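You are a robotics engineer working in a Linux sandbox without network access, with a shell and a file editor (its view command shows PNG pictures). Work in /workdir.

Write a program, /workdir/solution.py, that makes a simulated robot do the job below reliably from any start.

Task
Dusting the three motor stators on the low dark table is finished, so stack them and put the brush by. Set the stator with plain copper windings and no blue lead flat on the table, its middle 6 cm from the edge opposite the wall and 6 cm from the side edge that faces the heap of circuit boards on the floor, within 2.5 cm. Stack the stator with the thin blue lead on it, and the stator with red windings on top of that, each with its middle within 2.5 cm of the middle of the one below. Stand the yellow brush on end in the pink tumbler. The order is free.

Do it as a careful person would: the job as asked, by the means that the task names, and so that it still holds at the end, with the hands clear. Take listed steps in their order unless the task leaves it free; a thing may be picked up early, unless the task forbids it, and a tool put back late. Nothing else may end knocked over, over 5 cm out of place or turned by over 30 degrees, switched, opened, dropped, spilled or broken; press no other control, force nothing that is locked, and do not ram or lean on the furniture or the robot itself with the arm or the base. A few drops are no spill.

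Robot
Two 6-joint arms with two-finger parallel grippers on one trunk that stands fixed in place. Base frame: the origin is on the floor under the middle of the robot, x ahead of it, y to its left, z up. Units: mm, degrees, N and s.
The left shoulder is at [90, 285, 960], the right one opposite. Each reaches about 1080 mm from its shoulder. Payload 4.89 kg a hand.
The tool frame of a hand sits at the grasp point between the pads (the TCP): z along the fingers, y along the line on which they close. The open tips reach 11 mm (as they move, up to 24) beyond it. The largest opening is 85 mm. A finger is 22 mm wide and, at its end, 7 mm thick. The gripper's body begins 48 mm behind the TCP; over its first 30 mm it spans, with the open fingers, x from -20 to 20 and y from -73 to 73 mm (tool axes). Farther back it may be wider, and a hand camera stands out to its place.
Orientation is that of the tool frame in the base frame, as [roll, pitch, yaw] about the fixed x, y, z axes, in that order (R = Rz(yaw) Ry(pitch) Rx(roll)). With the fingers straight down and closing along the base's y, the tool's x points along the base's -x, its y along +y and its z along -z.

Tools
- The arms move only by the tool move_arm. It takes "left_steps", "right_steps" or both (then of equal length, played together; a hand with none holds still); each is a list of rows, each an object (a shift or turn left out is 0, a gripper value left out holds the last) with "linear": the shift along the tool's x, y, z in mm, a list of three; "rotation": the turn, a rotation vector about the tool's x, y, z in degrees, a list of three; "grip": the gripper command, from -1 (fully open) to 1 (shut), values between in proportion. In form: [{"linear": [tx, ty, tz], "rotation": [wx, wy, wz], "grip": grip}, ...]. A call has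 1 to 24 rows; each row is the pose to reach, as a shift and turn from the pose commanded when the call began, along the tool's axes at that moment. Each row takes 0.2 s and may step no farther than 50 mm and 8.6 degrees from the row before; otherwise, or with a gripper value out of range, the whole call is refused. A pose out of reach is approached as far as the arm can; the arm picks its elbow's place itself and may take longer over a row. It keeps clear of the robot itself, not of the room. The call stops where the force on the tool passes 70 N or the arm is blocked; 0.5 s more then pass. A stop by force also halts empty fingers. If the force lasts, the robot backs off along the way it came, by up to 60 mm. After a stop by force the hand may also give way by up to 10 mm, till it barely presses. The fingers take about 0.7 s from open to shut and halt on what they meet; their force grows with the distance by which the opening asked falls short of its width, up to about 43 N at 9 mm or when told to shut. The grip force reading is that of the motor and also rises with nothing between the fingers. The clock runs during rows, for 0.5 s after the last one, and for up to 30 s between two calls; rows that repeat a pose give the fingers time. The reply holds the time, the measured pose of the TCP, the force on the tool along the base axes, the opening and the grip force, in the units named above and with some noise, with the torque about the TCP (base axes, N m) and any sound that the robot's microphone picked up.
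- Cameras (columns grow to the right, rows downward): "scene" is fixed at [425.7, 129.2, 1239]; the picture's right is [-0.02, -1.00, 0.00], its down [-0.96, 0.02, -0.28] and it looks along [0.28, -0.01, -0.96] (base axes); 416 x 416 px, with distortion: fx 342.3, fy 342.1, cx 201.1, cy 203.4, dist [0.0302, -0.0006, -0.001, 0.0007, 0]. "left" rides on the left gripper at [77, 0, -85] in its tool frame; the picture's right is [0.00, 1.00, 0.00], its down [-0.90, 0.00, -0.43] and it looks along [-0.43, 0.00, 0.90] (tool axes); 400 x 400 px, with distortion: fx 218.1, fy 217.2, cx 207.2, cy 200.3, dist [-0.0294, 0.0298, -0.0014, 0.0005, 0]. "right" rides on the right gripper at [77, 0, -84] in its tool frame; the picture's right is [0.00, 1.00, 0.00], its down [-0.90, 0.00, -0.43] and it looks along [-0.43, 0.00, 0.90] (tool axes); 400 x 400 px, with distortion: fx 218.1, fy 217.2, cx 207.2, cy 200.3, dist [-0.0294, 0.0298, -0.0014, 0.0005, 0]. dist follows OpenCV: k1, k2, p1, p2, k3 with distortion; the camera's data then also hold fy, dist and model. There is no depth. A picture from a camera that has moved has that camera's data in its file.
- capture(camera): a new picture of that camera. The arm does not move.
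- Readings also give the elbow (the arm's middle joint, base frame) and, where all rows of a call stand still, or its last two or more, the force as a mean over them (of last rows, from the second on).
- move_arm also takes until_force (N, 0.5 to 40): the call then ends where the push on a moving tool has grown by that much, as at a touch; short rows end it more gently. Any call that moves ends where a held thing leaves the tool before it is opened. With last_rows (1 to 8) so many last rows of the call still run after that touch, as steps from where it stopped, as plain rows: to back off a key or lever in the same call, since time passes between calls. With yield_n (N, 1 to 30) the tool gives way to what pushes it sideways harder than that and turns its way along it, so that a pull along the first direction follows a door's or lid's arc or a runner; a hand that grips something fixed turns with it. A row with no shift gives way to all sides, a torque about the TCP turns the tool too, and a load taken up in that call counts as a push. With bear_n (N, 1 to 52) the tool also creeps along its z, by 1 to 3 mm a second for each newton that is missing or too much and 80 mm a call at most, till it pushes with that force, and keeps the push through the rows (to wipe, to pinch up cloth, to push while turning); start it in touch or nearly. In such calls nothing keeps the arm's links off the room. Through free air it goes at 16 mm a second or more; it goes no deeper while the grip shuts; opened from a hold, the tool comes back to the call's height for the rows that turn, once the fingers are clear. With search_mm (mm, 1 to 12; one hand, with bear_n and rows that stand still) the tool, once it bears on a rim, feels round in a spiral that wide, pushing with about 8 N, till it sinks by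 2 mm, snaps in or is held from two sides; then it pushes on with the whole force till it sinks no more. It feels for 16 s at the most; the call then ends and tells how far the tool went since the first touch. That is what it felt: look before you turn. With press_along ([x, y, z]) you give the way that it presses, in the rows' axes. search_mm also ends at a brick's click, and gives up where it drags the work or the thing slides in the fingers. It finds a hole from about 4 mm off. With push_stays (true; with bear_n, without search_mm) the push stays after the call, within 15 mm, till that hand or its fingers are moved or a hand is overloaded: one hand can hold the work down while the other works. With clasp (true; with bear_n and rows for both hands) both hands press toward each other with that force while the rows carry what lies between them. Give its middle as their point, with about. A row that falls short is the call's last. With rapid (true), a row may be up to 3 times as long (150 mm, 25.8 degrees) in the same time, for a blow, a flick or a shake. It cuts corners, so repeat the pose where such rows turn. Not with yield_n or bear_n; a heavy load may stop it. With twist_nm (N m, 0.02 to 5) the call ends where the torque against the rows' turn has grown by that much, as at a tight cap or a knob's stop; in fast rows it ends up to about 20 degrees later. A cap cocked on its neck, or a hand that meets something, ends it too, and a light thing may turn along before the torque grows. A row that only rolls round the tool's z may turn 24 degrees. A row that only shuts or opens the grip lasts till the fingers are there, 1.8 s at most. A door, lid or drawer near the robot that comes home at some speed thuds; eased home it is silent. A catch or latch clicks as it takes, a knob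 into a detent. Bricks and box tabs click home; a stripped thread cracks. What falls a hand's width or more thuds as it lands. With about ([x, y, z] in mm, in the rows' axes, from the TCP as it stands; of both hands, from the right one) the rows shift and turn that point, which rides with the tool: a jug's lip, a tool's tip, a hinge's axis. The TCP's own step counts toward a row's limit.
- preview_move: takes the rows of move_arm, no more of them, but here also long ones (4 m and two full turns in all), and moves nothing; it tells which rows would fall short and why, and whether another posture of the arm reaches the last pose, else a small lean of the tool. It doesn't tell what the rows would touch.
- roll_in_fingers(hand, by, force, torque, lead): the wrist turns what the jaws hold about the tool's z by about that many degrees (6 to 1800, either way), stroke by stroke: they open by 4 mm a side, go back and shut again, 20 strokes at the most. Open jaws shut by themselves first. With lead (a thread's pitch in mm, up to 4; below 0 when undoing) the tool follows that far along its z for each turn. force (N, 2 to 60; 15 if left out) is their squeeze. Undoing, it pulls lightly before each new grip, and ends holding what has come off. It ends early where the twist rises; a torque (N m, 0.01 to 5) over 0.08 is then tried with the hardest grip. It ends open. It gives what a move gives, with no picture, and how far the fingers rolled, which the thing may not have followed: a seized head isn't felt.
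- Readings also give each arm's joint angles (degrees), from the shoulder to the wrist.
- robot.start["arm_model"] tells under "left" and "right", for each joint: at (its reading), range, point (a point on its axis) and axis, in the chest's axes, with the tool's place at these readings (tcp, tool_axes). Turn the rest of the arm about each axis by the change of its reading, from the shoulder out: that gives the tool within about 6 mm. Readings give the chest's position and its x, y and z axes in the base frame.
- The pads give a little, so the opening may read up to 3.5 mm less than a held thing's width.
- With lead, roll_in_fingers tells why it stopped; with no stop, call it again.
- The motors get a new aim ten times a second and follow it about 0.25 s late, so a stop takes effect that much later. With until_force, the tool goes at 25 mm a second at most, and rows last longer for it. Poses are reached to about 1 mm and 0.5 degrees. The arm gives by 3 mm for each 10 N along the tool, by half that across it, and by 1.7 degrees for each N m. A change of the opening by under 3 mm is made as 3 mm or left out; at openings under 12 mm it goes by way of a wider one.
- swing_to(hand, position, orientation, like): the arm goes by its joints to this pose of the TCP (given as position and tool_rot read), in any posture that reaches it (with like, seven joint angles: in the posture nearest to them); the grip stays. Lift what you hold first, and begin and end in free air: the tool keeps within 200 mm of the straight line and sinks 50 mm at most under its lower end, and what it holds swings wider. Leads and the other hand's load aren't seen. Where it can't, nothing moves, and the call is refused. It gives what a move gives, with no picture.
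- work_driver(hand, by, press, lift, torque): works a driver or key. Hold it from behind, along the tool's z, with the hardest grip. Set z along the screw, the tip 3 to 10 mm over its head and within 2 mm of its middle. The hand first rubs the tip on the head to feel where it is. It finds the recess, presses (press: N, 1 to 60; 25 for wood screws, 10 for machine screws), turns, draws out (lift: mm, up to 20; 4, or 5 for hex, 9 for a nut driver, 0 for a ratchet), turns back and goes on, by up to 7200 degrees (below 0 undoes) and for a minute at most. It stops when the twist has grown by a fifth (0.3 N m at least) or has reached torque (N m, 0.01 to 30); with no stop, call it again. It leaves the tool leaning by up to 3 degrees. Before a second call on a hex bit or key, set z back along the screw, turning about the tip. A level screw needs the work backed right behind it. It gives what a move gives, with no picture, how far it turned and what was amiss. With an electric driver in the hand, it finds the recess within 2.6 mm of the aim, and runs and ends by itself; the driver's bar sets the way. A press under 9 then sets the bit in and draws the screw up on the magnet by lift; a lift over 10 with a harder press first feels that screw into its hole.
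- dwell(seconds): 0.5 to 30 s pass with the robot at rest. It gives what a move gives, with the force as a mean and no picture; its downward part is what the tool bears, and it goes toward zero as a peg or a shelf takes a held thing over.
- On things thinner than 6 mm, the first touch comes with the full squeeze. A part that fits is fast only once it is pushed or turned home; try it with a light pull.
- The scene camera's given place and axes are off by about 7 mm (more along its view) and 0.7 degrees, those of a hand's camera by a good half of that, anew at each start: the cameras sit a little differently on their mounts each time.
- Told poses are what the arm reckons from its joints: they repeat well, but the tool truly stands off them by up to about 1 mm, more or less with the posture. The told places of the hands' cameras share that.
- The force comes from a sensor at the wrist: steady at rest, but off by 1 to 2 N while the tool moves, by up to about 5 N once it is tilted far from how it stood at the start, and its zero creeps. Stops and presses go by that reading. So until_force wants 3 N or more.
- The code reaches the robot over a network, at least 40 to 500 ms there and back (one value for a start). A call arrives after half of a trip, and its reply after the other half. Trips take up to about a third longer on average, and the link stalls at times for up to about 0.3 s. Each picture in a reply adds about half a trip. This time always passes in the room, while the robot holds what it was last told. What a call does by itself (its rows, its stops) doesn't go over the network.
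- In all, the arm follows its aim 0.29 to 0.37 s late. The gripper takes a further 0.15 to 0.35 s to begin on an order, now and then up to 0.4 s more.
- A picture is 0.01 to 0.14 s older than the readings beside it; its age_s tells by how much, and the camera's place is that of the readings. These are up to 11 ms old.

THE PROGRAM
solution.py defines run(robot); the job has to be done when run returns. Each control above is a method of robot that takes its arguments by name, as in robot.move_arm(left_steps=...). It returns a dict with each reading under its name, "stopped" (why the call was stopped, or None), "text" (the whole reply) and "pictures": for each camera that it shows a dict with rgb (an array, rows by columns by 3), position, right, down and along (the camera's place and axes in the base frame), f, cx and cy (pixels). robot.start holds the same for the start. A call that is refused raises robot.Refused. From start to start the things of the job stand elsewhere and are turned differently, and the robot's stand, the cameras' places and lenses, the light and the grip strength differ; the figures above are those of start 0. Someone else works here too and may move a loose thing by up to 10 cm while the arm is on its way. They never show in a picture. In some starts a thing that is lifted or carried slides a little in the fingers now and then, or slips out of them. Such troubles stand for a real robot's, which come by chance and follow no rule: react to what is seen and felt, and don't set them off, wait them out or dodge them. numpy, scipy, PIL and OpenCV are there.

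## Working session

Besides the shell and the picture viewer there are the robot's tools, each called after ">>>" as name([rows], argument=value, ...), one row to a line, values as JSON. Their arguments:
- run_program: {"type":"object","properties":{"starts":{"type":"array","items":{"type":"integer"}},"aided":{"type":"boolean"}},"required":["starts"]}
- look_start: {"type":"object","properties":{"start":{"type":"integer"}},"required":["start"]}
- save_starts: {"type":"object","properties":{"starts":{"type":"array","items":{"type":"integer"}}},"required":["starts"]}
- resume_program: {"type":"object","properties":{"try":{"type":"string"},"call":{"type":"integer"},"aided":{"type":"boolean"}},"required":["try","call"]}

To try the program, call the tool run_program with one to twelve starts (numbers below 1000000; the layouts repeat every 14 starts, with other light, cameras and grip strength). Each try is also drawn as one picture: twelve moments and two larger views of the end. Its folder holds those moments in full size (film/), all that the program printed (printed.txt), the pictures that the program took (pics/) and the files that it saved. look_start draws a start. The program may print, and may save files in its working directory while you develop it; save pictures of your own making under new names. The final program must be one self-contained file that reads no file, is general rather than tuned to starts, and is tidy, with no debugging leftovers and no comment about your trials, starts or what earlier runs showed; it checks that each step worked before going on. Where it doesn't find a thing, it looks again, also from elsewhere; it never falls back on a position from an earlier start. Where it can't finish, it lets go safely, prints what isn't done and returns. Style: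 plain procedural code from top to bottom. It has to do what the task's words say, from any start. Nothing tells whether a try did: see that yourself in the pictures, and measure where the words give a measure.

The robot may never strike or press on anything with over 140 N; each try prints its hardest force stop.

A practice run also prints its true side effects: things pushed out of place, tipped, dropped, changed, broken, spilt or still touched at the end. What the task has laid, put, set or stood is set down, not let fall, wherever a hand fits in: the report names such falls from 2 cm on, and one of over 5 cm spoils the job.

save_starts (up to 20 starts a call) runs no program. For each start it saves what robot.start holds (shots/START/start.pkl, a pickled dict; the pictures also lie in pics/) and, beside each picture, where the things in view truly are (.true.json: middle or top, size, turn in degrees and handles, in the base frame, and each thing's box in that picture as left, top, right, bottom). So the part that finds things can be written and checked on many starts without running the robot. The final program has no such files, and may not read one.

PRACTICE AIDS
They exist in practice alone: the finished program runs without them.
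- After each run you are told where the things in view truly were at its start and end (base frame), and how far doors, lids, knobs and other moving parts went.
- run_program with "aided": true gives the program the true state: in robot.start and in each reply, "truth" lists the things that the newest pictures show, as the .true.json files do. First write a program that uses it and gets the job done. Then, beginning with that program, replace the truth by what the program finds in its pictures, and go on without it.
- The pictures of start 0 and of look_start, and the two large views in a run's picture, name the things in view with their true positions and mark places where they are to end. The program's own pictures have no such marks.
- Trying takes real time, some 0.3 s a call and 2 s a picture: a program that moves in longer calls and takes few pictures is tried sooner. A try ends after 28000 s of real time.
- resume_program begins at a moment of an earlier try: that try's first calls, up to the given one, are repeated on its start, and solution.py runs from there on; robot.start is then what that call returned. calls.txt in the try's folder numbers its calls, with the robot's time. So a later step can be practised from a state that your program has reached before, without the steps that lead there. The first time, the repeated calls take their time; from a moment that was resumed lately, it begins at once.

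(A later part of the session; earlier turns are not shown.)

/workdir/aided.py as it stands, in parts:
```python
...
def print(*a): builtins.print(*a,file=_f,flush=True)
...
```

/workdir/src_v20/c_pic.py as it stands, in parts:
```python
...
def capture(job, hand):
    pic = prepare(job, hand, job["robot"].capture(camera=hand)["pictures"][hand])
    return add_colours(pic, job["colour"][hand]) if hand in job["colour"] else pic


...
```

>>> run_program(starts=[210,211,212,213,214,215,216,217,218,219,220,223])

```text
start 210: the program ran to its end; ended at 364 s after 203 calls; force stops 0; side effects: none; picture: runs/023_start210/film.png
truly, at the start (base frame, mm): copper stator middle [639.0, 125.0, 326.0], turned -107.0 degrees; low table middle [732.0, 190.0, 150.0], turned -90.0 degrees; stator with a blue lead middle [723.0, 21.0, 324.0], turned -156.0 degrees; red stator middle [725.0, 271.0, 319.0], turned -128.0 degrees; yellow brush middle [544.0, 183.0, 305.0], turned 12.0 degrees; pink tumbler middle [838.0, 34.0, 349.0], turned 87.0 degrees; brown screwdriver middle [716.0, 211.0, 313.0], turned -32.0 degrees; plastic lever middle [668.0, 338.0, 303.0], turned 7.0 degrees; small red screwdriver middle [724.0, 358.0, 306.0], turned 8.0 degrees; yellow screwdriver middle [788.0, 278.0, 309.0], turned -45.0 degrees; white capacitor middle [608.0, 232.0, 303.0], turned -82.0 degrees; pale blue box capacitor middle [633.0, 231.0, 302.0], turned -38.0 degrees; ceramic resistor middle [657.0, 218.0, 302.0], turned 2.0 degrees; beige plastic scrap middle [678.0, 206.0, 304.0], turned -70.0 degrees; adapter cord middle [928.0, -16.0, 391.0]; remote control middle [814.0, 290.0, 311.0], turned -49.0 degrees
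truly, at the end (base frame, mm): copper stator middle [594.0, 52.0, 326.0], turned -107.0 degrees; low table middle [732.0, 190.0, 150.0], turned -90.0 degrees; stator with a blue lead middle [585.0, 39.0, 373.0], turned -128.0 degrees; red stator middle [597.0, 47.0, 413.0], turned -128.0 degrees; yellow brush middle [856.0, 29.0, 381.0], turned 164.0 degrees; pink tumbler middle [838.0, 34.0, 349.0], turned 87.0 degrees; plastic lever middle [668.0, 338.0, 303.0], turned 7.0 degrees; small red screwdriver middle [724.0, 358.0, 306.0], turned 8.0 degrees; brown screwdriver middle [716.0, 211.0, 313.0], turned -32.0 degrees; white capacitor middle [608.0, 232.0, 303.0], turned -82.0 degrees; pale blue box capacitor middle [633.0, 231.0, 302.0], turned -38.0 degrees; yellow screwdriver middle [788.0, 278.0, 309.0], turned -45.0 degrees

start 211: the program ran to its end; ended at 414 s after 235 calls; force stops 0; side effects: brush table on the floor; brush table was dropped, not set down; picture: runs/023_start211/film.png
truly, at the start (base frame, mm): copper stator middle [632.0, 16.0, 326.0], turned 124.0 degrees; low table middle [732.0, 140.0, 150.0], turned -90.0 degrees; stator with a blue lead middle [737.0, 1.0, 324.0], turned -98.0 degrees; red stator middle [725.0, 221.0, 319.0], turned -128.0 degrees; yellow brush middle [544.0, 133.0, 305.0], turned 12.0 degrees; pink tumbler middle [868.0, -30.0, 349.0], turned -10.0 degrees; small red screwdriver middle [724.0, 308.0, 306.0], turned 8.0 degrees; plastic lever middle [668.0, 288.0, 303.0], turned 7.0 degrees; yellow screwdriver middle [788.0, 228.0, 309.0], turned -45.0 degrees; brown screwdriver middle [716.0, 161.0, 313.0], turned -32.0 degrees; remote control middle [814.0, 240.0, 311.0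], turned -49.0 degrees; small dark blue capacitor middle [648.0, 177.0, 305.0], turned -20.0 degrees; pale blue box capacitor middle [633.0, 181.0, 302.0], turned -38.0 degrees; white capacitor middle [608.0, 182.0, 303.0], turned -82.0 degrees; small dark blue capacitor middle [625.0, 173.0, 303.0], turned -15.0 degrees; ceramic resistor middle [657.0, 168.0, 302.0], turned 2.0 degrees
truly, at the end (base frame, mm): copper stator middle [590.0, -1.0, 326.0], turned 124.0 degrees; low table middle [732.0, 140.0, 150.0], turned -90.0 degrees; stator with a blue lead middle [581.0, -8.0, 373.0], turned -128.0 degrees; red stator middle [590.0, 3.0, 413.0], turned -128.0 degrees; yellow brush middle [419.0, -6.0, 5.0], turned -146.0 degrees; pink tumbler middle [868.0, -30.0, 349.0], turned -10.0 degrees; plastic lever middle [668.0, 288.0, 303.0], turned 7.0 degrees; small red screwdriver middle [724.0, 308.0, 306.0], turned 8.0 degrees
Not done: the brush does not stand in the tumbler

start 212: the program ran to its end; ended at 387 s after 173 calls; force stops 0; side effects: none; picture: runs/023_start212/film.png
truly, at the start (base frame, mm): copper stator middle [645.0, -7.0, 326.0], turned -56.0 degrees; low table middle [732.0, 140.0, 150.0], turned -90.0 degrees; stator with a blue lead middle [737.0, 1.0, 324.0], turned -98.0 degrees; red stator middle [725.0, 221.0, 319.0], turned -128.0 degrees; yellow brush middle [544.0, 133.0, 305.0], turned 12.0 degrees; pink tumbler middle [870.0, -20.0, 349.0], turned -90.0 degrees; yellow screwdriver middle [788.0, 228.0, 309.0], turned -45.0 degrees; small red screwdriver middle [724.0, 308.0, 306.0], turned 8.0 degrees; plastic lever middle [668.0, 288.0, 303.0], turned 7.0 degrees; remote control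 middle [814.0, 240.0, 311.0], turned -49.0 degrees; white plastic scrap middle [562.0, 41.0, 301.0], turned -80.0 degrees; brown screwdriver middle [716.0, 161.0, 313.0], turned -32.0 degrees; adapter cord middle [928.0, -66.0, 391.0]; small dark blue capacitor middle [648.0, 177.0, 305.0], turned -20.0 degrees; pale blue box capacitor middle [633.0, 181.0, 302.0], turned -38.0 degrees; ceramic resistor middle [657.0, 168.0, 302.0], turned 2.0 degrees
truly, at the end (base frame, mm): copper stator middle [590.0, 1.0, 326.0], turned -56.0 degrees; low table middle [732.0, 140.0, 150.0], turned -90.0 degrees; stator with a blue lead middle [581.0, -10.0, 373.0], turned -128.0 degrees; red stator middle [591.0, 2.0, 413.0], turned -128.0 degrees; yellow brush middle [887.0, -29.0, 382.0], turned 146.0 degrees; pink tumbler middle [870.0, -20.0, 349.0], turned -90.0 degrees; plastic lever middle [668.0, 288.0, 303.0], turned 7.0 degrees; small red screwdriver middle [724.0, 308.0, 306.0], turned 8.0 degrees

start 213: the program ran to its end; ended at 369 s after 202 calls; force stops 0; side effects: none; picture: runs/023_start213/film.png
truly, at the start (base frame, mm): copper stator middle [619.0, -70.0, 326.0], turned 93.0 degrees; low table middle [732.0, 90.0, 150.0], turned -90.0 degrees; stator with a blue lead middle [760.0, -66.0, 324.0], turned -2.0 degrees; red stator middle [725.0, 171.0, 319.0], turned -128.0 degrees; yellow brush middle [544.0, 83.0, 305.0], turned 12.0 degrees; pink tumbler middle [870.0, -70.0, 349.0], turned -90.0 degrees; brown screwdriver middle [716.0, 111.0, 313.0], turned -32.0 degrees; plastic lever middle [668.0, 238.0, 303.0], turned 7.0 degrees; white capacitor middle [608.0, 132.0, 303.0], turned -82.0 degrees; pale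 blue box capacitor middle [633.0, 131.0, 302.0], turned -38.0 degrees; ceramic resistor middle [657.0, 118.0, 302.0], turned 2.0 degrees; small red screwdriver middle [724.0, 258.0, 306.0], turned 8.0 degrees; yellow screwdriver middle [788.0, 178.0, 309.0], turned -45.0 degrees; beige plastic scrap middle [678.0, 106.0, 304.0], turned -70.0 degrees; adapter plug middle [935.0, 0.0, 880.0], turned -90.0 degrees; remote control middle [814.0, 190.0, 311.0], turned -49.0 degrees
truly, at the end (base frame, mm): copper stator middle [591.0, -54.0, 326.0], turned 93.0 degrees; low table middle [732.0, 90.0, 150.0], turned -90.0 degrees; stator with a blue lead middle [603.0, -42.0, 373.0], turned 43.0 degrees; red stator middle [592.0, -51.0, 413.0], turned -128.0 degrees; yellow brush middle [887.0, -69.0, 381.0], turned -167.0 degrees; pink tumbler middle [870.0, -70.0, 349.0], turned -90.0 degrees; plastic lever middle [668.0, 238.0, 303.0], turned 7.0 degrees

start 214: the program ran to its end; ended at 395 s after 237 calls; force stops 0; side effects: none; picture: runs/023_start214/film.png
truly, at the start (base frame, mm): copper stator middle [633.0, 17.0, 326.0], turned 105.0 degrees; low table middle [732.0, 140.0, 150.0], turned -90.0 degrees; stator with a blue lead middle [737.0, 1.0, 324.0], turned -98.0 degrees; red stator middle [725.0, 221.0, 319.0], turned -128.0 degrees; yellow brush middle [544.0, 133.0, 305.0], turned 12.0 degrees; pink tumbler middle [870.0, -20.0, 349.0], turned -90.0 degrees; brown screwdriver middle [716.0, 161.0, 313.0], turned -32.0 degrees; white capacitor middle [608.0, 182.0, 303.0], turned -82.0 degrees; plastic lever middle [668.0, 288.0, 303.0], turned 7.0 degrees; pale blue box capacitor middle [633.0, 181.0,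 302.0], turned -38.0 degrees; ceramic resistor middle [657.0, 168.0, 302.0], turned 2.0 degrees; small red screwdriver middle [724.0, 308.0, 306.0], turned 8.0 degrees; adapter cord middle [928.0, -66.0, 391.0]; beige plastic scrap middle [678.0, 156.0, 304.0], turned -70.0 degrees; yellow screwdriver middle [788.0, 228.0, 309.0], turned -45.0 degrees; remote control middle [814.0, 240.0, 311.0], turned -49.0 degrees
truly, at the end (base frame, mm): copper stator middle [591.0, -2.0, 326.0], turned 104.0 degrees; low table middle [732.0, 140.0, 150.0], turned -90.0 degrees; stator with a blue lead middle [582.0, -11.0, 373.0], turned -128.0 degrees; red stator middle [592.0, 0.0, 413.0], turned -128.0 degrees; yellow brush middle [887.0, -27.0, 382.0], turned 146.0 degrees; pink tumbler middle [870.0, -20.0, 349.0], turned -90.0 degrees; plastic lever middle [668.0, 288.0, 303.0], turned 7.0 degrees; small red screwdriver middle [724.0, 308.0, 306.0], turned 8.0 degrees

start 215: the program ran to its end; ended at 347 s after 197 calls; force stops 0; side effects: none; picture: runs/023_start215/film.png
truly, at the start (base frame, mm): copper stator middle [567.0, -17.0, 326.0], turned 151.0 degrees; low table middle [682.0, 140.0, 150.0], turned -90.0 degrees; stator with a blue lead middle [687.0, 1.0, 324.0], turned -98.0 degrees; red stator middle [675.0, 221.0, 319.0], turned -128.0 degrees; yellow brush middle [494.0, 133.0, 305.0], turned 12.0 degrees; pink tumbler middle [820.0, -20.0, 349.0], turned -90.0 degrees; small red screwdriver middle [674.0, 308.0, 306.0], turned 8.0 degrees; yellow screwdriver middle [738.0, 228.0, 309.0], turned -45.0 degrees; plastic lever middle [618.0, 288.0, 303.0], turned 7.0 degrees; remote control middle [764.0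, 240.0, 311.0], turned -49.0 degrees; brown screwdriver middle [666.0, 161.0, 313.0], turned -32.0 degrees; small dark blue capacitor middle [598.0, 177.0, 305.0], turned -20.0 degrees; small black capacitor middle [573.0, 189.0, 305.0], turned -16.0 degrees; small black capacitor middle [565.0, 193.0, 305.0], turned 60.0 degrees; pale blue box capacitor middle [583.0, 181.0, 302.0], turned -38.0 degrees; small black capacitor middle [555.0, 197.0, 303.0], turned -80.0 degrees
truly, at the end (base frame, mm): copper stator middle [543.0, -3.0, 326.0], turned 150.0 degrees; low table middle [682.0, 140.0, 150.0], turned -90.0 degrees; stator with a blue lead middle [533.0, -15.0, 373.0], turned -125.0 degrees; red stator middle [541.0, -5.0, 413.0], turned -128.0 degrees; yellow brush middle [838.0, -27.0, 382.0], turned 161.0 degrees; pink tumbler middle [820.0, -20.0, 349.0], turned -90.0 degrees; plastic lever middle [618.0, 288.0, 303.0], turned 7.0 degrees; small red screwdriver middle [674.0, 308.0, 306.0], turned 8.0 degrees; yellow screwdriver middle [738.0, 228.0, 309.0], turned -45.0 degrees; brown screwdriver middle [666.0, 161.0, 313.0], turned -32.0 degrees

start 216: the program ran to its end; ended at 332 s after 201 calls; force stops 0; side effects: none; picture: runs/023_start216/film.png
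truly, at the start (base frame, mm): copper stator middle [621.0, -24.0, 326.0], turned -171.0 degrees; low table middle [732.0, 140.0, 150.0], turned -90.0 degrees; stator with a blue lead middle [737.0, 1.0, 324.0], turned -98.0 degrees; red stator middle [725.0, 221.0, 319.0], turned -128.0 degrees; yellow brush middle [544.0, 133.0, 305.0], turned 12.0 degrees; pink tumbler middle [889.0, -20.0, 349.0], turned 69.0 degrees; brown screwdriver middle [716.0, 161.0, 313.0], turned -32.0 degrees; plastic lever middle [668.0, 288.0, 303.0], turned 7.0 degrees; white capacitor middle [608.0, 182.0, 303.0], turned -82.0 degrees; pale blue box capacitor middle [633.0, 181.0, 302.0], turned -38.0 degrees; small dark blue capacitor middle [625.0, 173.0, 303.0], turned -15.0 degrees; ceramic resistor middle [657.0, 168.0, 302.0], turned 2.0 degrees; small red screwdriver middle [724.0, 308.0, 306.0], turned 8.0 degrees; yellow screwdriver middle [788.0, 228.0, 309.0], turned -45.0 degrees; beige plastic scrap middle [678.0, 156.0, 304.0], turned -70.0 degrees; remote control middle [814.0, 240.0, 311.0], turned -49.0 degrees
truly, at the end (base frame, mm): copper stator middle [595.0, 2.0, 326.0], turned -172.0 degrees; low table middle [732.0, 140.0, 150.0], turned -90.0 degrees; stator with a blue lead middle [583.0, -7.0, 373.0], turned -130.0 degrees; red stator middle [591.0, 5.0, 413.0], turned -128.0 degrees; yellow brush middle [888.0, -17.0, 384.0], turned 148.0 degrees; pink tumbler middle [889.0, -20.0, 349.0], turned 69.0 degrees; plastic lever middle [668.0, 288.0, 303.0], turned 7.0 degrees; small red screwdriver middle [724.0, 308.0, 306.0], turned 8.0 degrees

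start 217: the program ran to its end; ended at 335 s after 173 calls; force stops 0; side effects: none; picture: runs/023_start217/film.png
truly, at the start (base frame, mm): copper stator middle [570.0, 29.0, 326.0], turned -171.0 degrees; low table middle [682.0, 140.0, 150.0], turned -90.0 degrees; stator with a blue lead middle [687.0, 1.0, 324.0], turned -98.0 degrees; red stator middle [675.0, 221.0, 319.0], turned -128.0 degrees; yellow brush middle [494.0, 133.0, 305.0], turned 12.0 degrees; pink tumbler middle [776.0, -26.0, 349.0], turned -163.0 degrees; adapter cord middle [878.0, -66.0, 391.0]; plastic lever middle [618.0, 288.0, 303.0], turned 7.0 degrees; small red screwdriver middle [674.0, 308.0, 306.0], turned 8.0 degrees; brown screwdriver middle [666.0, 161.0, 313.0], turned -32.0 degrees; yellow screwdriver middle [738.0, 228.0, 309.0], turned -45.0 degrees; white capacitor middle [558.0, 182.0, 303.0], turned -82.0 degrees; pale blue box capacitor middle [583.0, 181.0, 302.0], turned -38.0 degrees; ceramic resistor middle [607.0, 168.0, 302.0], turned 2.0 degrees; remote control middle [764.0, 240.0, 311.0], turned -49.0 degrees; beige plastic scrap middle [628.0, 156.0, 304.0], turned -70.0 degrees
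truly, at the end (base frame, mm): copper stator middle [547.0, -2.0, 326.0], turned -172.0 degrees; low table middle [682.0, 140.0, 150.0], turned -90.0 degrees; stator with a blue lead middle [541.0, -12.0, 372.0], turned -128.0 degrees; red stator middle [551.0, -3.0, 412.0], turned -128.0 degrees; yellow brush middle [793.0, -33.0, 382.0], turned 159.0 degrees; pink tumbler middle [775.0, -26.0, 349.0], turned -163.0 degrees; plastic lever middle [618.0, 288.0, 303.0], turned 7.0 degrees; small red screwdriver middle [674.0, 308.0, 306.0], turned 8.0 degrees; yellow screwdriver middle [738.0, 228.0, 309.0], turned -45.0 degrees; brown screwdriver middle [666.0, 161.0, 313.0], turned -32.0 degrees

start 218: the program ran to its end; ended at 333 s after 172 calls; force stops 0; side effects: none; picture: runs/023_start218/film.png
truly, at the start (base frame, mm): copper stator middle [643.0, 25.0, 326.0], turned -106.0 degrees; low table middle [732.0, 190.0, 150.0], turned -90.0 degrees; stator with a blue lead middle [737.0, 51.0, 324.0], turned -98.0 degrees; red stator middle [725.0, 271.0, 319.0], turned -128.0 degrees; yellow brush middle [544.0, 183.0, 305.0], turned 12.0 degrees; pink tumbler middle [870.0, 30.0, 349.0], turned -90.0 degrees; adapter plug middle [935.0, 100.0, 880.0], turned -90.0 degrees; adapter cord middle [928.0, -16.0, 391.0]; plastic lever middle [668.0, 338.0, 303.0], turned 7.0 degrees; brown screwdriver middle [716.0, 211.0, 313.0], turned -32.0 degrees; white capacitor middle [608.0, 232.0, 303.0], turned -82.0 degrees; small red screwdriver middle [724.0, 358.0, 306.0], turned 8.0 degrees; pale blue box capacitor middle [633.0, 231.0, 302.0], turned -38.0 degrees; small dark blue capacitor middle [625.0, 223.0, 303.0],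 turned -15.0 degrees; small dark blue capacitor middle [648.0, 227.0, 305.0], turned -20.0 degrees; small black capacitor middle [627.0, 215.0, 303.0], turned 7.0 degrees
truly, at the end (base frame, mm): copper stator middle [595.0, 52.0, 326.0], turned -106.0 degrees; low table middle [732.0, 190.0, 150.0], turned -90.0 degrees; stator with a blue lead middle [585.0, 38.0, 373.0], turned -128.0 degrees; red stator middle [595.0, 49.0, 413.0], turned -128.0 degrees; yellow brush middle [886.0, 22.0, 382.0], turned 164.0 degrees; pink tumbler middle [869.0, 30.0, 349.0], turned -90.0 degrees; plastic lever middle [668.0, 338.0, 303.0], turned 7.0 degrees; small red screwdriver middle [724.0, 358.0, 306.0], turned 8.0 degrees; brown screwdriver middle [716.0, 211.0, 313.0], turned -32.0 degrees; white capacitor middle [608.0, 232.0, 303.0], turned -82.0 degrees; pale blue box capacitor middle [633.0, 231.0, 302.0], turned -38.0 degrees; yellow screwdriver middle [788.0, 278.0, 309.0], turned -45.0 degrees

start 219: the program ran to its end; ended at 403 s after 203 calls; force stops 0; side effects: none; picture: runs/023_start219/film.png
truly, at the start (base frame, mm): copper stator middle [538.0, 19.0, 326.0], turned -78.0 degrees; low table middle [682.0, 190.0, 150.0], turned -90.0 degrees; stator with a blue lead middle [687.0, 51.0, 324.0], turned -98.0 degrees; red stator middle [675.0, 271.0, 319.0], turned -128.0 degrees; yellow brush middle [494.0, 183.0, 305.0], turned 12.0 degrees; pink tumbler middle [820.0, 30.0, 349.0], turned -90.0 degrees; yellow screwdriver middle [738.0, 278.0, 309.0], turned -45.0 degrees; brown screwdriver middle [666.0, 211.0, 313.0], turned -32.0 degrees; small red screwdriver middle [674.0, 358.0, 306.0], turned 8.0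 degrees; plastic lever middle [618.0, 338.0, 303.0], turned 7.0 degrees; remote control middle [764.0, 290.0, 311.0], turned -49.0 degrees; small dark blue capacitor middle [598.0, 227.0, 305.0], turned -20.0 degrees; ceramic resistor middle [607.0, 218.0, 302.0], turned 2.0 degrees; beige plastic scrap middle [628.0, 206.0, 304.0], turned -70.0 degrees; pale blue box capacitor middle [583.0, 231.0, 302.0], turned -38.0 degrees; small dark blue capacitor middle [575.0, 223.0, 303.0], turned -15.0 degrees
truly, at the end (base frame, mm): copper stator middle [542.0, 52.0, 326.0], turned -78.0 degrees; low table middle [682.0, 190.0, 150.0], turned -90.0 degrees; stator with a blue lead middle [532.0, 39.0, 373.0], turned -137.0 degrees; red stator middle [545.0, 48.0, 413.0], turned -128.0 degrees; yellow brush middle [836.0, 24.0, 382.0], turned 162.0 degrees; pink tumbler middle [818.0, 30.0, 349.0], turned -90.0 degrees; plastic lever middle [618.0, 339.0, 303.0], turned 7.0 degrees; small red screwdriver middle [674.0, 358.0, 306.0], turned 8.0 degrees; brown screwdriver middle [666.0, 211.0, 313.0], turned -32.0 degrees; yellow screwdriver middle [738.0, 278.0, 309.0], turned -45.0 degrees; white capacitor middle [558.0, 232.0, 303.0], turned -82.0 degrees; pale blue box capacitor middle [583.0, 231.0, 302.0], turned -38.0 degrees; ceramic resistor middle [607.0, 218.0, 302.0], turned 2.0 degrees

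start 220: the program ran to its end; ended at 437 s after 201 calls; force stops 0; side effects: none; picture: runs/023_start220/film.png
truly, at the start (base frame, mm): copper stator middle [634.0, 4.0, 326.0], turned 5.0 degrees; low table middle [732.0, 140.0, 150.0], turned -90.0 degrees; stator with a blue lead middle [737.0, 1.0, 324.0], turned -98.0 degrees; red stator middle [725.0, 221.0, 319.0], turned -128.0 degrees; yellow brush middle [544.0, 133.0, 305.0], turned 12.0 degrees; pink tumbler middle [870.0, -20.0, 349.0], turned -90.0 degrees; small red screwdriver middle [724.0, 308.0, 306.0], turned 8.0 degrees; plastic lever middle [668.0, 288.0, 303.0], turned 7.0 degrees; yellow screwdriver middle [788.0, 228.0, 309.0], turned -45.0 degrees; remote control middle [814.0, 240.0, 311.0], turned -49.0 degrees; brown screwdriver middle [716.0, 161.0, 313.0], turned -32.0 degrees; small black capacitor middle [623.0, 189.0, 305.0], turned -16.0 degrees; small black capacitor middle [605.0, 197.0, 303.0], turned -80.0 degrees; small dark blue capacitor middle [648.0, 177.0, 305.0], turned -20.0 degrees; pale blue box capacitor middle [633.0, 181.0, 302.0], turned -38.0 degrees; white capacitor middle [608.0, 182.0, 303.0], turned -82.0 degrees
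truly, at the end (base frame, mm): copper stator middle [592.0, -3.0, 326.0], turned 6.0 degrees; low table middle [732.0, 140.0, 150.0], turned -90.0 degrees; stator with a blue lead middle [585.0, -14.0, 373.0], turned -130.0 degrees; red stator middle [597.0, -4.0, 413.0], turned -128.0 degrees; yellow brush middle [886.0, -29.0, 382.0], turned 148.0 degrees; pink tumbler middle [870.0, -20.0, 349.0], turned -90.0 degrees; plastic lever middle [668.0, 288.0, 303.0], turned 7.0 degrees; small red screwdriver middle [724.0, 308.0, 306.0], turned 8.0 degrees

start 223: the program ran to its end; ended at 394 s after 210 calls; force stops 0; side effects: none; picture: runs/023_start223/film.png
truly, at the start (base frame, mm): copper stator middle [639.0, 75.0, 326.0], turned -107.0 degrees; low table middle [732.0, 140.0, 150.0], turned -90.0 degrees; stator with a blue lead middle [644.0, -27.0, 324.0], turned -149.0 degrees; red stator middle [725.0, 221.0, 319.0], turned -128.0 degrees; yellow brush middle [544.0, 133.0, 305.0], turned 12.0 degrees; pink tumbler middle [870.0, -20.0, 349.0], turned -90.0 degrees; plastic lever middle [668.0, 288.0, 303.0], turned 7.0 degrees; small red screwdriver middle [724.0, 308.0, 306.0], turned 8.0 degrees; yellow screwdriver middle [788.0, 228.0, 309.0], turned -45.0 degrees; brown screwdriver middle [716.0, 161.0, 313.0], turned -32.0 degrees; adapter cord middle [928.0, -66.0, 391.0]; pale blue box capacitor middle [633.0, 181.0, 302.0], turned -38.0 degrees; white capacitor middle [608.0, 182.0, 303.0], turned -82.0 degrees; ceramic resistor middle [657.0, 168.0, 302.0], turned 2.0 degrees; remote control middle [814.0, 240.0, 311.0], turned -49.0 degrees; beige plastic scrap middle [678.0, 156.0, 304.0], turned -70.0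 degrees
truly, at the end (base frame, mm): copper stator middle [591.0, 3.0, 326.0], turned -107.0 degrees; low table middle [732.0, 140.0, 150.0], turned -90.0 degrees; stator with a blue lead middle [582.0, -7.0, 373.0], turned -135.0 degrees; red stator middle [593.0, 1.0, 413.0], turned -128.0 degrees; yellow brush middle [886.0, -28.0, 382.0], turned 147.0 degrees; pink tumbler middle [870.0, -20.0, 349.0], turned -90.0 degrees; plastic lever middle [668.0, 288.0, 303.0], turned 7.0 degrees; small red screwdriver middle [724.0, 308.0, 306.0], turned 8.0 degrees
```

```bash
cd /workdir && sed -n 28,75p runs/023_start211/calls.txt | tr '\n' ';'; ls runs/023_start211/pics | grep png | tr '\n' ' '; ls runs/023_start211/film; cat runs/023_start211/printed.txt
```

```text
28 59.4 s preview_move;29 59.5 s preview_move;30 59.6 s preview_move;31 64.7 s move_arm;32 66.2 s move_arm;33 67.9 s move_arm;34 68.0 s capture;35 71.3 s move_arm;36 73.0 s move_arm;37 74.1 s move_arm;38 75.6 s move_arm;39 77.2 s move_arm;40 78.9 s move_arm;41 80.4 s move_arm;42 85.5 s move_arm;43 87.0 s move_arm;44 91.5 s move_arm;45 91.6 s capture;46 94.8 s move_arm;47 94.8 s capture;48 97.0 s move_arm;49 97.1 s capture;50 99.1 s move_arm;51 99.2 s capture;52 101.3 s move_arm;53 101.6 s capture;54 104.7 s move_arm;55 104.8 s capture;56 111.8 s move_arm;57 116.7 s move_arm;58 116.7 s capture;59 119.7 s move_arm;60 119.8 s capture;61 121.9 s move_arm;62 122.0 s capture;63 124.1 s move_arm;64 124.2 s capture;65 126.3 s move_arm;66 126.4 s capture;67 129.4 s move_arm;68 129.4 s capture;69 136.7 s move_arm;70 139.8 s move_arm;71 140.9 s move_arm;72 141.0 s capture;73 142.1 s move_arm;74 146.2 s move_arm;75 147.3 s move_arm;000_left.png 000_right.png 000_scene.png 004_right.png 006_right.png 009_right.png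 011_right.png 013_right.png 016_right.png 020_left.png 023_left.png 025_left.png 027_left.png 030_left.png 032_left.png 042_right.png 057_left.png 059_left.png 062_left.png 064_left.png 066_left.png 069_left.png 073_right.png 076_right.png 078_right.png 080_right.png 083_right.png 085_right.png 090_left.png 095_left.png 101_left.png 104_left.png 106_left.png 109_left.png 118_left.png 120_left.png 123_left.png 125_left.png 127_left.png 129_left.png 134_left.png 138_left.png 144_left.png 147_left.png 149_left.png 153_left.png 161_left.png 163_left.png 165_left.png 167_left.png 169_left.png 172_left.png 176_left.png 181_left.png 186_left.png 189_left.png 192_left.png 195_left.png 203_left.png 205_left.png 207_left.png 209_left.png 211_left.png 213_left.png 217_right.png 219_right.png 221_right.png 223_right.png 225_right.png 228_right.png 231_left.png 233_left.png 235_left.png 238_left.png 240_left.png 242_left.png 245_right.png 248_right.png 250_right.png 252_right.png 254_right.png 256_right.png 260_left.png 262_left.png 264_left.png 266_left.png 268_left.png 270_left.png 00_0s.png
01_18s.png
02_59s.png
03_77s.png
04_97s.png
05_126s.png
06_154s.png
07_197s.png
08_236s.png
09_280s.png
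10_352s.png
11_414s.png
Not done: the brush does not stand in the tumbler
```

View /workdir/runs/023_start211/film.png

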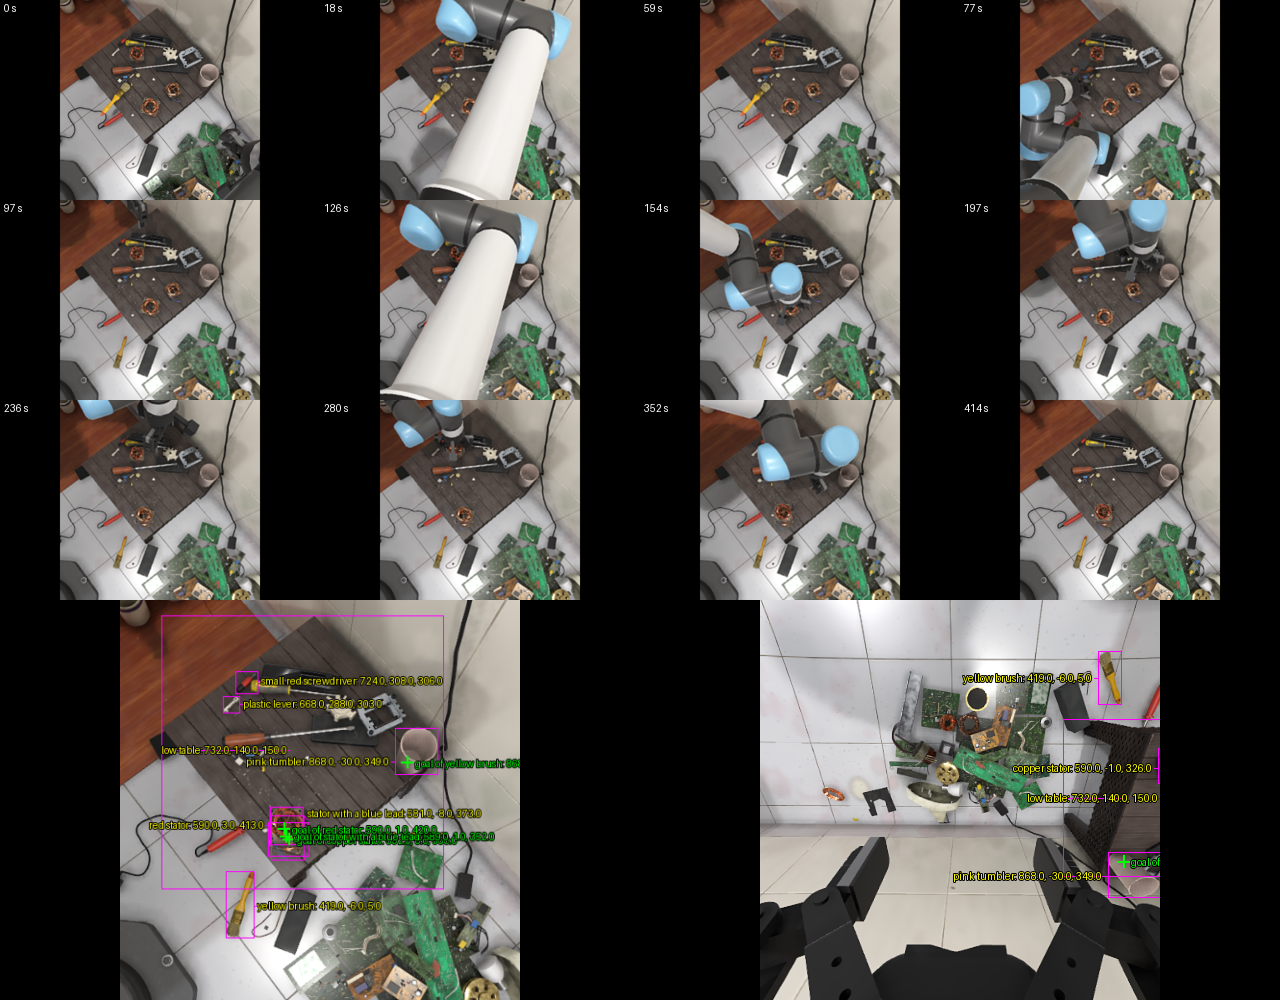

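```bash
cd /workdir && cp solution.py final_v23.py && cat > solution.py <<'E'
def run(robot):
    r = robot.start
    print(r["text"][:900])
    print([t for t in r.get("truth", []) if "brush" in t["name"]])
    r = robot.capture(camera="right")
    print([t for t in r.get("truth", []) if "brush" in t["name"]])
E
```

```text
(no output)
```

>>> resume_program(try="023_start211", call=37, aided=true)

```text
start 211: the program ran to its end; ended at 74 s after 1 calls; force stops 0; side effects: brush table is still touched; picture: runs/024_start211/film.png
truly, at the start (base frame, mm): copper stator middle [632.0, 16.0, 326.0], turned 124.0 degrees; low table middle [732.0, 140.0, 150.0], turned -90.0 degrees; stator with a blue lead middle [737.0, 1.0, 324.0], turned -98.0 degrees; red stator middle [725.0, 221.0, 319.0], turned -128.0 degrees; yellow brush middle [544.0, 133.0, 305.0], turned 12.0 degrees; pink tumbler middle [868.0, -30.0, 349.0], turned -10.0 degrees; small red screwdriver middle [724.0, 308.0, 306.0], turned 8.0 degrees; plastic lever middle [668.0, 288.0, 303.0], turned 7.0 degrees; yellow screwdriver middle [788.0, 228.0, 309.0], turned -45.0 degrees; brown screwdriver middle [716.0, 161.0, 313.0], turned -32.0 degrees; remote control middle [814.0, 240.0, 311.0], turned -49.0 degrees; small dark blue capacitor middle [648.0, 177.0, 305.0], turned -20.0 degrees; pale blue box capacitor middle [633.0, 181.0, 302.0], turned -38.0 degrees; white capacitor middle [608.0, 182.0, 303.0], turned -82.0 degrees; small dark blue capacitor middle [625.0, 173.0, 303.0], turned -15.0 degrees; ceramic resistor middle [657.0, 168.0, 302.0], turned 2.0 degrees
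truly, at the end (base frame, mm): copper stator middle [632.0, 16.0, 326.0], turned 124.0 degrees; low table middle [732.0, 140.0, 150.0], turned -90.0 degrees; stator with a blue lead middle [737.0, 1.0, 324.0], turned -98.0 degrees; red stator middle [725.0, 221.0, 319.0], turned -128.0 degrees; yellow brush middle [543.0, 134.0, 317.0], turned 10.0 degrees; pink tumbler middle [868.0, -30.0, 349.0], turned -10.0 degrees; black plastic scrap middle [583.0, 177.0, 301.0], turned -80.0 degrees; white plastic scrap middle [562.0, 41.0, 301.0], turned -80.0 degrees; white capacitor middle [608.0, 182.0, 303.0], turned -82.0 degrees; small black capacitor middle [616.0, 172.0, 302.0], turned -89.0 degrees; small black capacitor middle [605.0, 197.0, 303.0], turned -80.0 degrees; small black capacitor middle [615.0, 193.0, 305.0], turned 60.0 degrees; small black capacitor middle [627.0, 165.0, 303.0], turned 7.0 degrees; small dark blue capacitor middle [625.0, 173.0, 303.0], turned -15.0 degrees; yellow plastic scrap middle [635.0, 141.0, 301.0], turned -130.0 degrees; small black capacitor middle [623.0, 189.0, 305.0], turned -16.0 degrees
t: 74.1
left_position: [541.6, 450.6, 679.1]
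left_tool_rot: [-179.9, 0.2, -180.0]
left_contact_force: [-0.1, -0.1, -0.4]
left_ft_torque: [0.02, -0.04, 0.01]
left_finger_gap: 85.2
left_finger_force: 0.0
left_joint angles: [-19.9, 37.2, 0.0, 127.1, 164.5, 89.8, -19.8]
left_elbow: [304.1, 501.0, 1298.0]
right_position: [492.8, 124.7, 323.7]
right_tool_rot: [-179.9, -29.6, 11.3]
right_contact_force: [0.6, -1.0, -1.6]
right_ft_torque: [0.12, 0.03, 0.06]
right_finger_gap: 16.4
right_finger_force: 37.0
right_joint angles: [46.1, 101.7, 0.0, 65.4, 192.2, 106.2, -148.9]
right_elbow: [344.0, -114.9, 873.9]
right joints allow a turn about the tool's z of: [320.0, -20.0]
chest position: [-0.0, -0.0, 959.9]
chest axes: [[1.0, 0.0, 0.0], [0.0, 1.0, 0.0], [0.0, 0.0, 1.0]]
[{'name': 'yellow brush', 'centre': [543.0, 134.0, 317.0], 'size': [161.0, 31.0, 10.0], 'yaw': 10.0, 'tilt': 0, 'foot_top_z': [311.0, 323.0]}]
[{'name': 'yellow brush', 'centre': [543.0, 134.0, 317.0], 'size': [161.0, 31.0, 10.0], 'yaw': 10.0, 'tilt': 0, 'foot_top_z': [311.0, 323.0]}]
```

>>> resume_program(try="023_start211", call=38, aided=true)

```text
start 211: the program ran to its end; ended at 76 s after 1 calls; force stops 0; side effects: brush table is still touched; picture: runs/025_start211/film.png
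truly, at the start (base frame, mm): copper stator middle [632.0, 16.0, 326.0], turned 124.0 degrees; low table middle [732.0, 140.0, 150.0], turned -90.0 degrees; stator with a blue lead middle [737.0, 1.0, 324.0], turned -98.0 degrees; red stator middle [725.0, 221.0, 319.0], turned -128.0 degrees; yellow brush middle [544.0, 133.0, 305.0], turned 12.0 degrees; pink tumbler middle [868.0, -30.0, 349.0], turned -10.0 degrees; small red screwdriver middle [724.0, 308.0, 306.0], turned 8.0 degrees; plastic lever middle [668.0, 288.0, 303.0], turned 7.0 degrees; yellow screwdriver middle [788.0, 228.0, 309.0], turned -45.0 degrees; brown screwdriver middle [716.0, 161.0, 313.0], turned -32.0 degrees; remote control middle [814.0, 240.0, 311.0], turned -49.0 degrees; small dark blue capacitor middle [648.0, 177.0, 305.0], turned -20.0 degrees; pale blue box capacitor middle [633.0, 181.0, 302.0], turned -38.0 degrees; white capacitor middle [608.0, 182.0, 303.0], turned -82.0 degrees; small dark blue capacitor middle [625.0, 173.0, 303.0], turned -15.0 degrees; ceramic resistor middle [657.0, 168.0, 302.0], turned 2.0 degrees
truly, at the end (base frame, mm): copper stator middle [632.0, 16.0, 326.0], turned 124.0 degrees; low table middle [732.0, 140.0, 150.0], turned -90.0 degrees; stator with a blue lead middle [737.0, 1.0, 324.0], turned -98.0 degrees; red stator middle [725.0, 221.0, 319.0], turned -128.0 degrees; yellow brush middle [562.0, 140.0, 358.0], turned 12.0 degrees; pink tumbler middle [868.0, -30.0, 349.0], turned -10.0 degrees; black plastic scrap middle [583.0, 177.0, 301.0], turned -80.0 degrees; white plastic scrap middle [562.0, 41.0, 301.0], turned -80.0 degrees; white capacitor middle [608.0, 182.0, 303.0], turned -82.0 degrees; small black capacitor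 middle [616.0, 172.0, 302.0], turned -89.0 degrees; small black capacitor middle [605.0, 197.0, 303.0], turned -80.0 degrees; small black capacitor middle [615.0, 193.0, 305.0], turned 60.0 degrees; small dark blue capacitor middle [625.0, 173.0, 303.0], turned -14.0 degrees; small black capacitor middle [623.0, 189.0, 305.0], turned -16.0 degrees; pale blue box capacitor middle [633.0, 181.0, 302.0], turned -38.0 degrees; small dark blue capacitor middle [648.0, 177.0, 305.0], turned -20.0 degrees
t: 75.6
left_position: [541.6, 450.6, 679.1]
left_tool_rot: [-179.9, 0.2, -180.0]
left_contact_force: [-0.1, 0.0, -0.4]
left_ft_torque: [0.0, -0.04, 0.01]
left_finger_gap: 85.2
left_finger_force: 0.0
left_joint angles: [-19.9, 37.2, 0.0, 127.1, 164.5, 89.8, -19.8]
left_elbow: [304.1, 501.0, 1298.0]
right_position: [517.9, 130.5, 388.2]
right_tool_rot: [-180.0, -30.2, 11.9]
right_contact_force: [0.2, -0.1, -2.4]
right_ft_torque: [0.03, -0.11, -0.01]
right_finger_gap: 16.4
right_finger_force: 37.0
right_joint angles: [44.8, 93.6, 0.0, 72.1, 191.8, 105.9, -150.8]
right_elbow: [356.0, -115.9, 932.9]
right joints allow a turn about the tool's z of: [320.0, -20.0]
chest position: [-0.0, -0.0, 959.9]
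chest axes: [[1.0, 0.0, 0.0], [0.0, 1.0, 0.0], [0.0, 0.0, 1.0]]
[{'name': 'yellow brush', 'centre': [562.0, 140.0, 358.0], 'size': [161.0, 31.0, 10.0], 'yaw': 12.0, 'tilt': 27, 'foot_top_z': [317.0, 400.0]}]
[{'name': 'yellow brush', 'centre': [562.0, 140.0, 358.0], 'size': [161.0, 31.0, 10.0], 'yaw': 12.0, 'tilt': 27, 'foot_top_z': [317.0, 400.0]}]
```

>>> resume_program(try="023_start211", call=39, aided=true)

```text
start 211: the program ran to its end; ended at 78 s after 1 calls; force stops 0; side effects: brush table is still touched; picture: runs/026_start211/film.png
truly, at the start (base frame, mm): copper stator middle [632.0, 16.0, 326.0], turned 124.0 degrees; low table middle [732.0, 140.0, 150.0], turned -90.0 degrees; stator with a blue lead middle [737.0, 1.0, 324.0], turned -98.0 degrees; red stator middle [725.0, 221.0, 319.0], turned -128.0 degrees; yellow brush middle [544.0, 133.0, 305.0], turned 12.0 degrees; pink tumbler middle [868.0, -30.0, 349.0], turned -10.0 degrees; small red screwdriver middle [724.0, 308.0, 306.0], turned 8.0 degrees; plastic lever middle [668.0, 288.0, 303.0], turned 7.0 degrees; yellow screwdriver middle [788.0, 228.0, 309.0], turned -45.0 degrees; brown screwdriver middle [716.0, 161.0, 313.0], turned -32.0 degrees; remote control middle [814.0, 240.0, 311.0], turned -49.0 degrees; small dark blue capacitor middle [648.0, 177.0, 305.0], turned -20.0 degrees; pale blue box capacitor middle [633.0, 181.0, 302.0], turned -38.0 degrees; white capacitor middle [608.0, 182.0, 303.0], turned -82.0 degrees; small dark blue capacitor middle [625.0, 173.0, 303.0], turned -15.0 degrees; ceramic resistor middle [657.0, 168.0, 302.0], turned 2.0 degrees
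truly, at the end (base frame, mm): copper stator middle [632.0, 16.0, 326.0], turned 124.0 degrees; low table middle [732.0, 140.0, 150.0], turned -90.0 degrees; stator with a blue lead middle [737.0, 1.0, 324.0], turned -98.0 degrees; red stator middle [725.0, 221.0, 319.0], turned -128.0 degrees; yellow brush middle [644.0, 120.0, 431.0], turned 12.0 degrees; pink tumbler middle [868.0, -30.0, 349.0], turned -10.0 degrees; yellow plastic scrap middle [635.0, 141.0, 301.0], turned -130.0 degrees; small dark blue capacitor middle [626.0, 159.0, 302.0], turned -41.0 degrees; small black capacitor middle [627.0, 166.0, 303.0], turned 4.0 degrees; small black capacitor middle [616.0, 172.0, 302.0], turned -89.0 degrees; small dark blue capacitor middle [625.0, 173.0, 303.0], turned -14.0 degrees; white capacitor middle [608.0, 182.0, 303.0], turned -82.0 degrees; black plastic scrap middle [583.0, 177.0, 301.0], turned -80.0 degrees; small dark blue capacitor middle [648.0, 177.0, 305.0], turned -20.0 degrees; small black capacitor middle [623.0, 189.0, 305.0], turned -16.0 degrees; pale blue box capacitor middle [633.0, 181.0, 302.0], turned -38.0 degrees
t: 77.5
left_position: [541.6, 450.6, 679.1]
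left_tool_rot: [-179.9, 0.2, -180.0]
left_contact_force: [0.1, 0.2, -0.7]
left_ft_torque: [-0.02, -0.02, 0.0]
left_finger_gap: 85.2
left_finger_force: 0.0
left_joint angles: [-19.9, 37.2, 0.0, 127.1, 164.5, 89.8, -19.8]
left_elbow: [304.1, 501.0, 1298.0]
right_position: [600.0, 110.5, 460.8]
right_tool_rot: [-180.0, -30.2, 11.9]
right_contact_force: [-0.1, -0.4, -1.7]
right_ft_torque: [0.05, -0.07, 0.04]
right_finger_gap: 16.4
right_finger_force: 37.0
right_joint angles: [38.5, 85.6, 0.0, 74.8, 187.9, 103.0, -156.6]
right_elbow: [387.0, -150.9, 992.9]
right joints allow a turn about the tool's z of: [330.0, -10.0]
chest position: [-0.0, -0.0, 959.9]
chest axes: [[1.0, 0.0, 0.0], [0.0, 1.0, 0.0], [0.0, 0.0, 1.0]]
[{'name': 'yellow brush', 'centre': [644.0, 120.0, 431.0], 'size': [161.0, 31.0, 10.0], 'yaw': 12.0, 'tilt': 27, 'foot_top_z': [389.0, 472.0]}]
[{'name': 'yellow brush', 'centre': [644.0, 120.0, 431.0], 'size': [161.0, 31.0, 10.0], 'yaw': 12.0, 'tilt': 27, 'foot_top_z': [389.0, 472.0]}]
```

```bash
cd /workdir && cp final_v23.py solution.py && python3 - <<'E'
from PIL import Image
a=[Image.open('runs/023_start211/film/03_77s.png').convert('RGB'),Image.open('runs/023_start211/film/04_97s.png').convert('RGB')]
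import glob
f=sorted(glob.glob('runs/026_start211/film/*'))[-1]; a.append(Image.open(f).convert('RGB')); print(f,[i.size for i in a])
W=Image.new('RGB',(1800,600))
for k,im in enumerate(a): W.paste(im.resize((600,600),Image.LANCZOS),(600*k,0))
W.save('v/x.png')
E
cat runs/026_start211/calls.txt | tail -6
```

```text
runs/026_start211/film/11_78s.png [(640, 400), (640, 400), (640, 400)]
35 71.3 s move_arm
36 73.0 s move_arm
37 74.1 s move_arm
38 75.6 s move_arm
39 77.5 s move_arm
40 77.6 s capture
```

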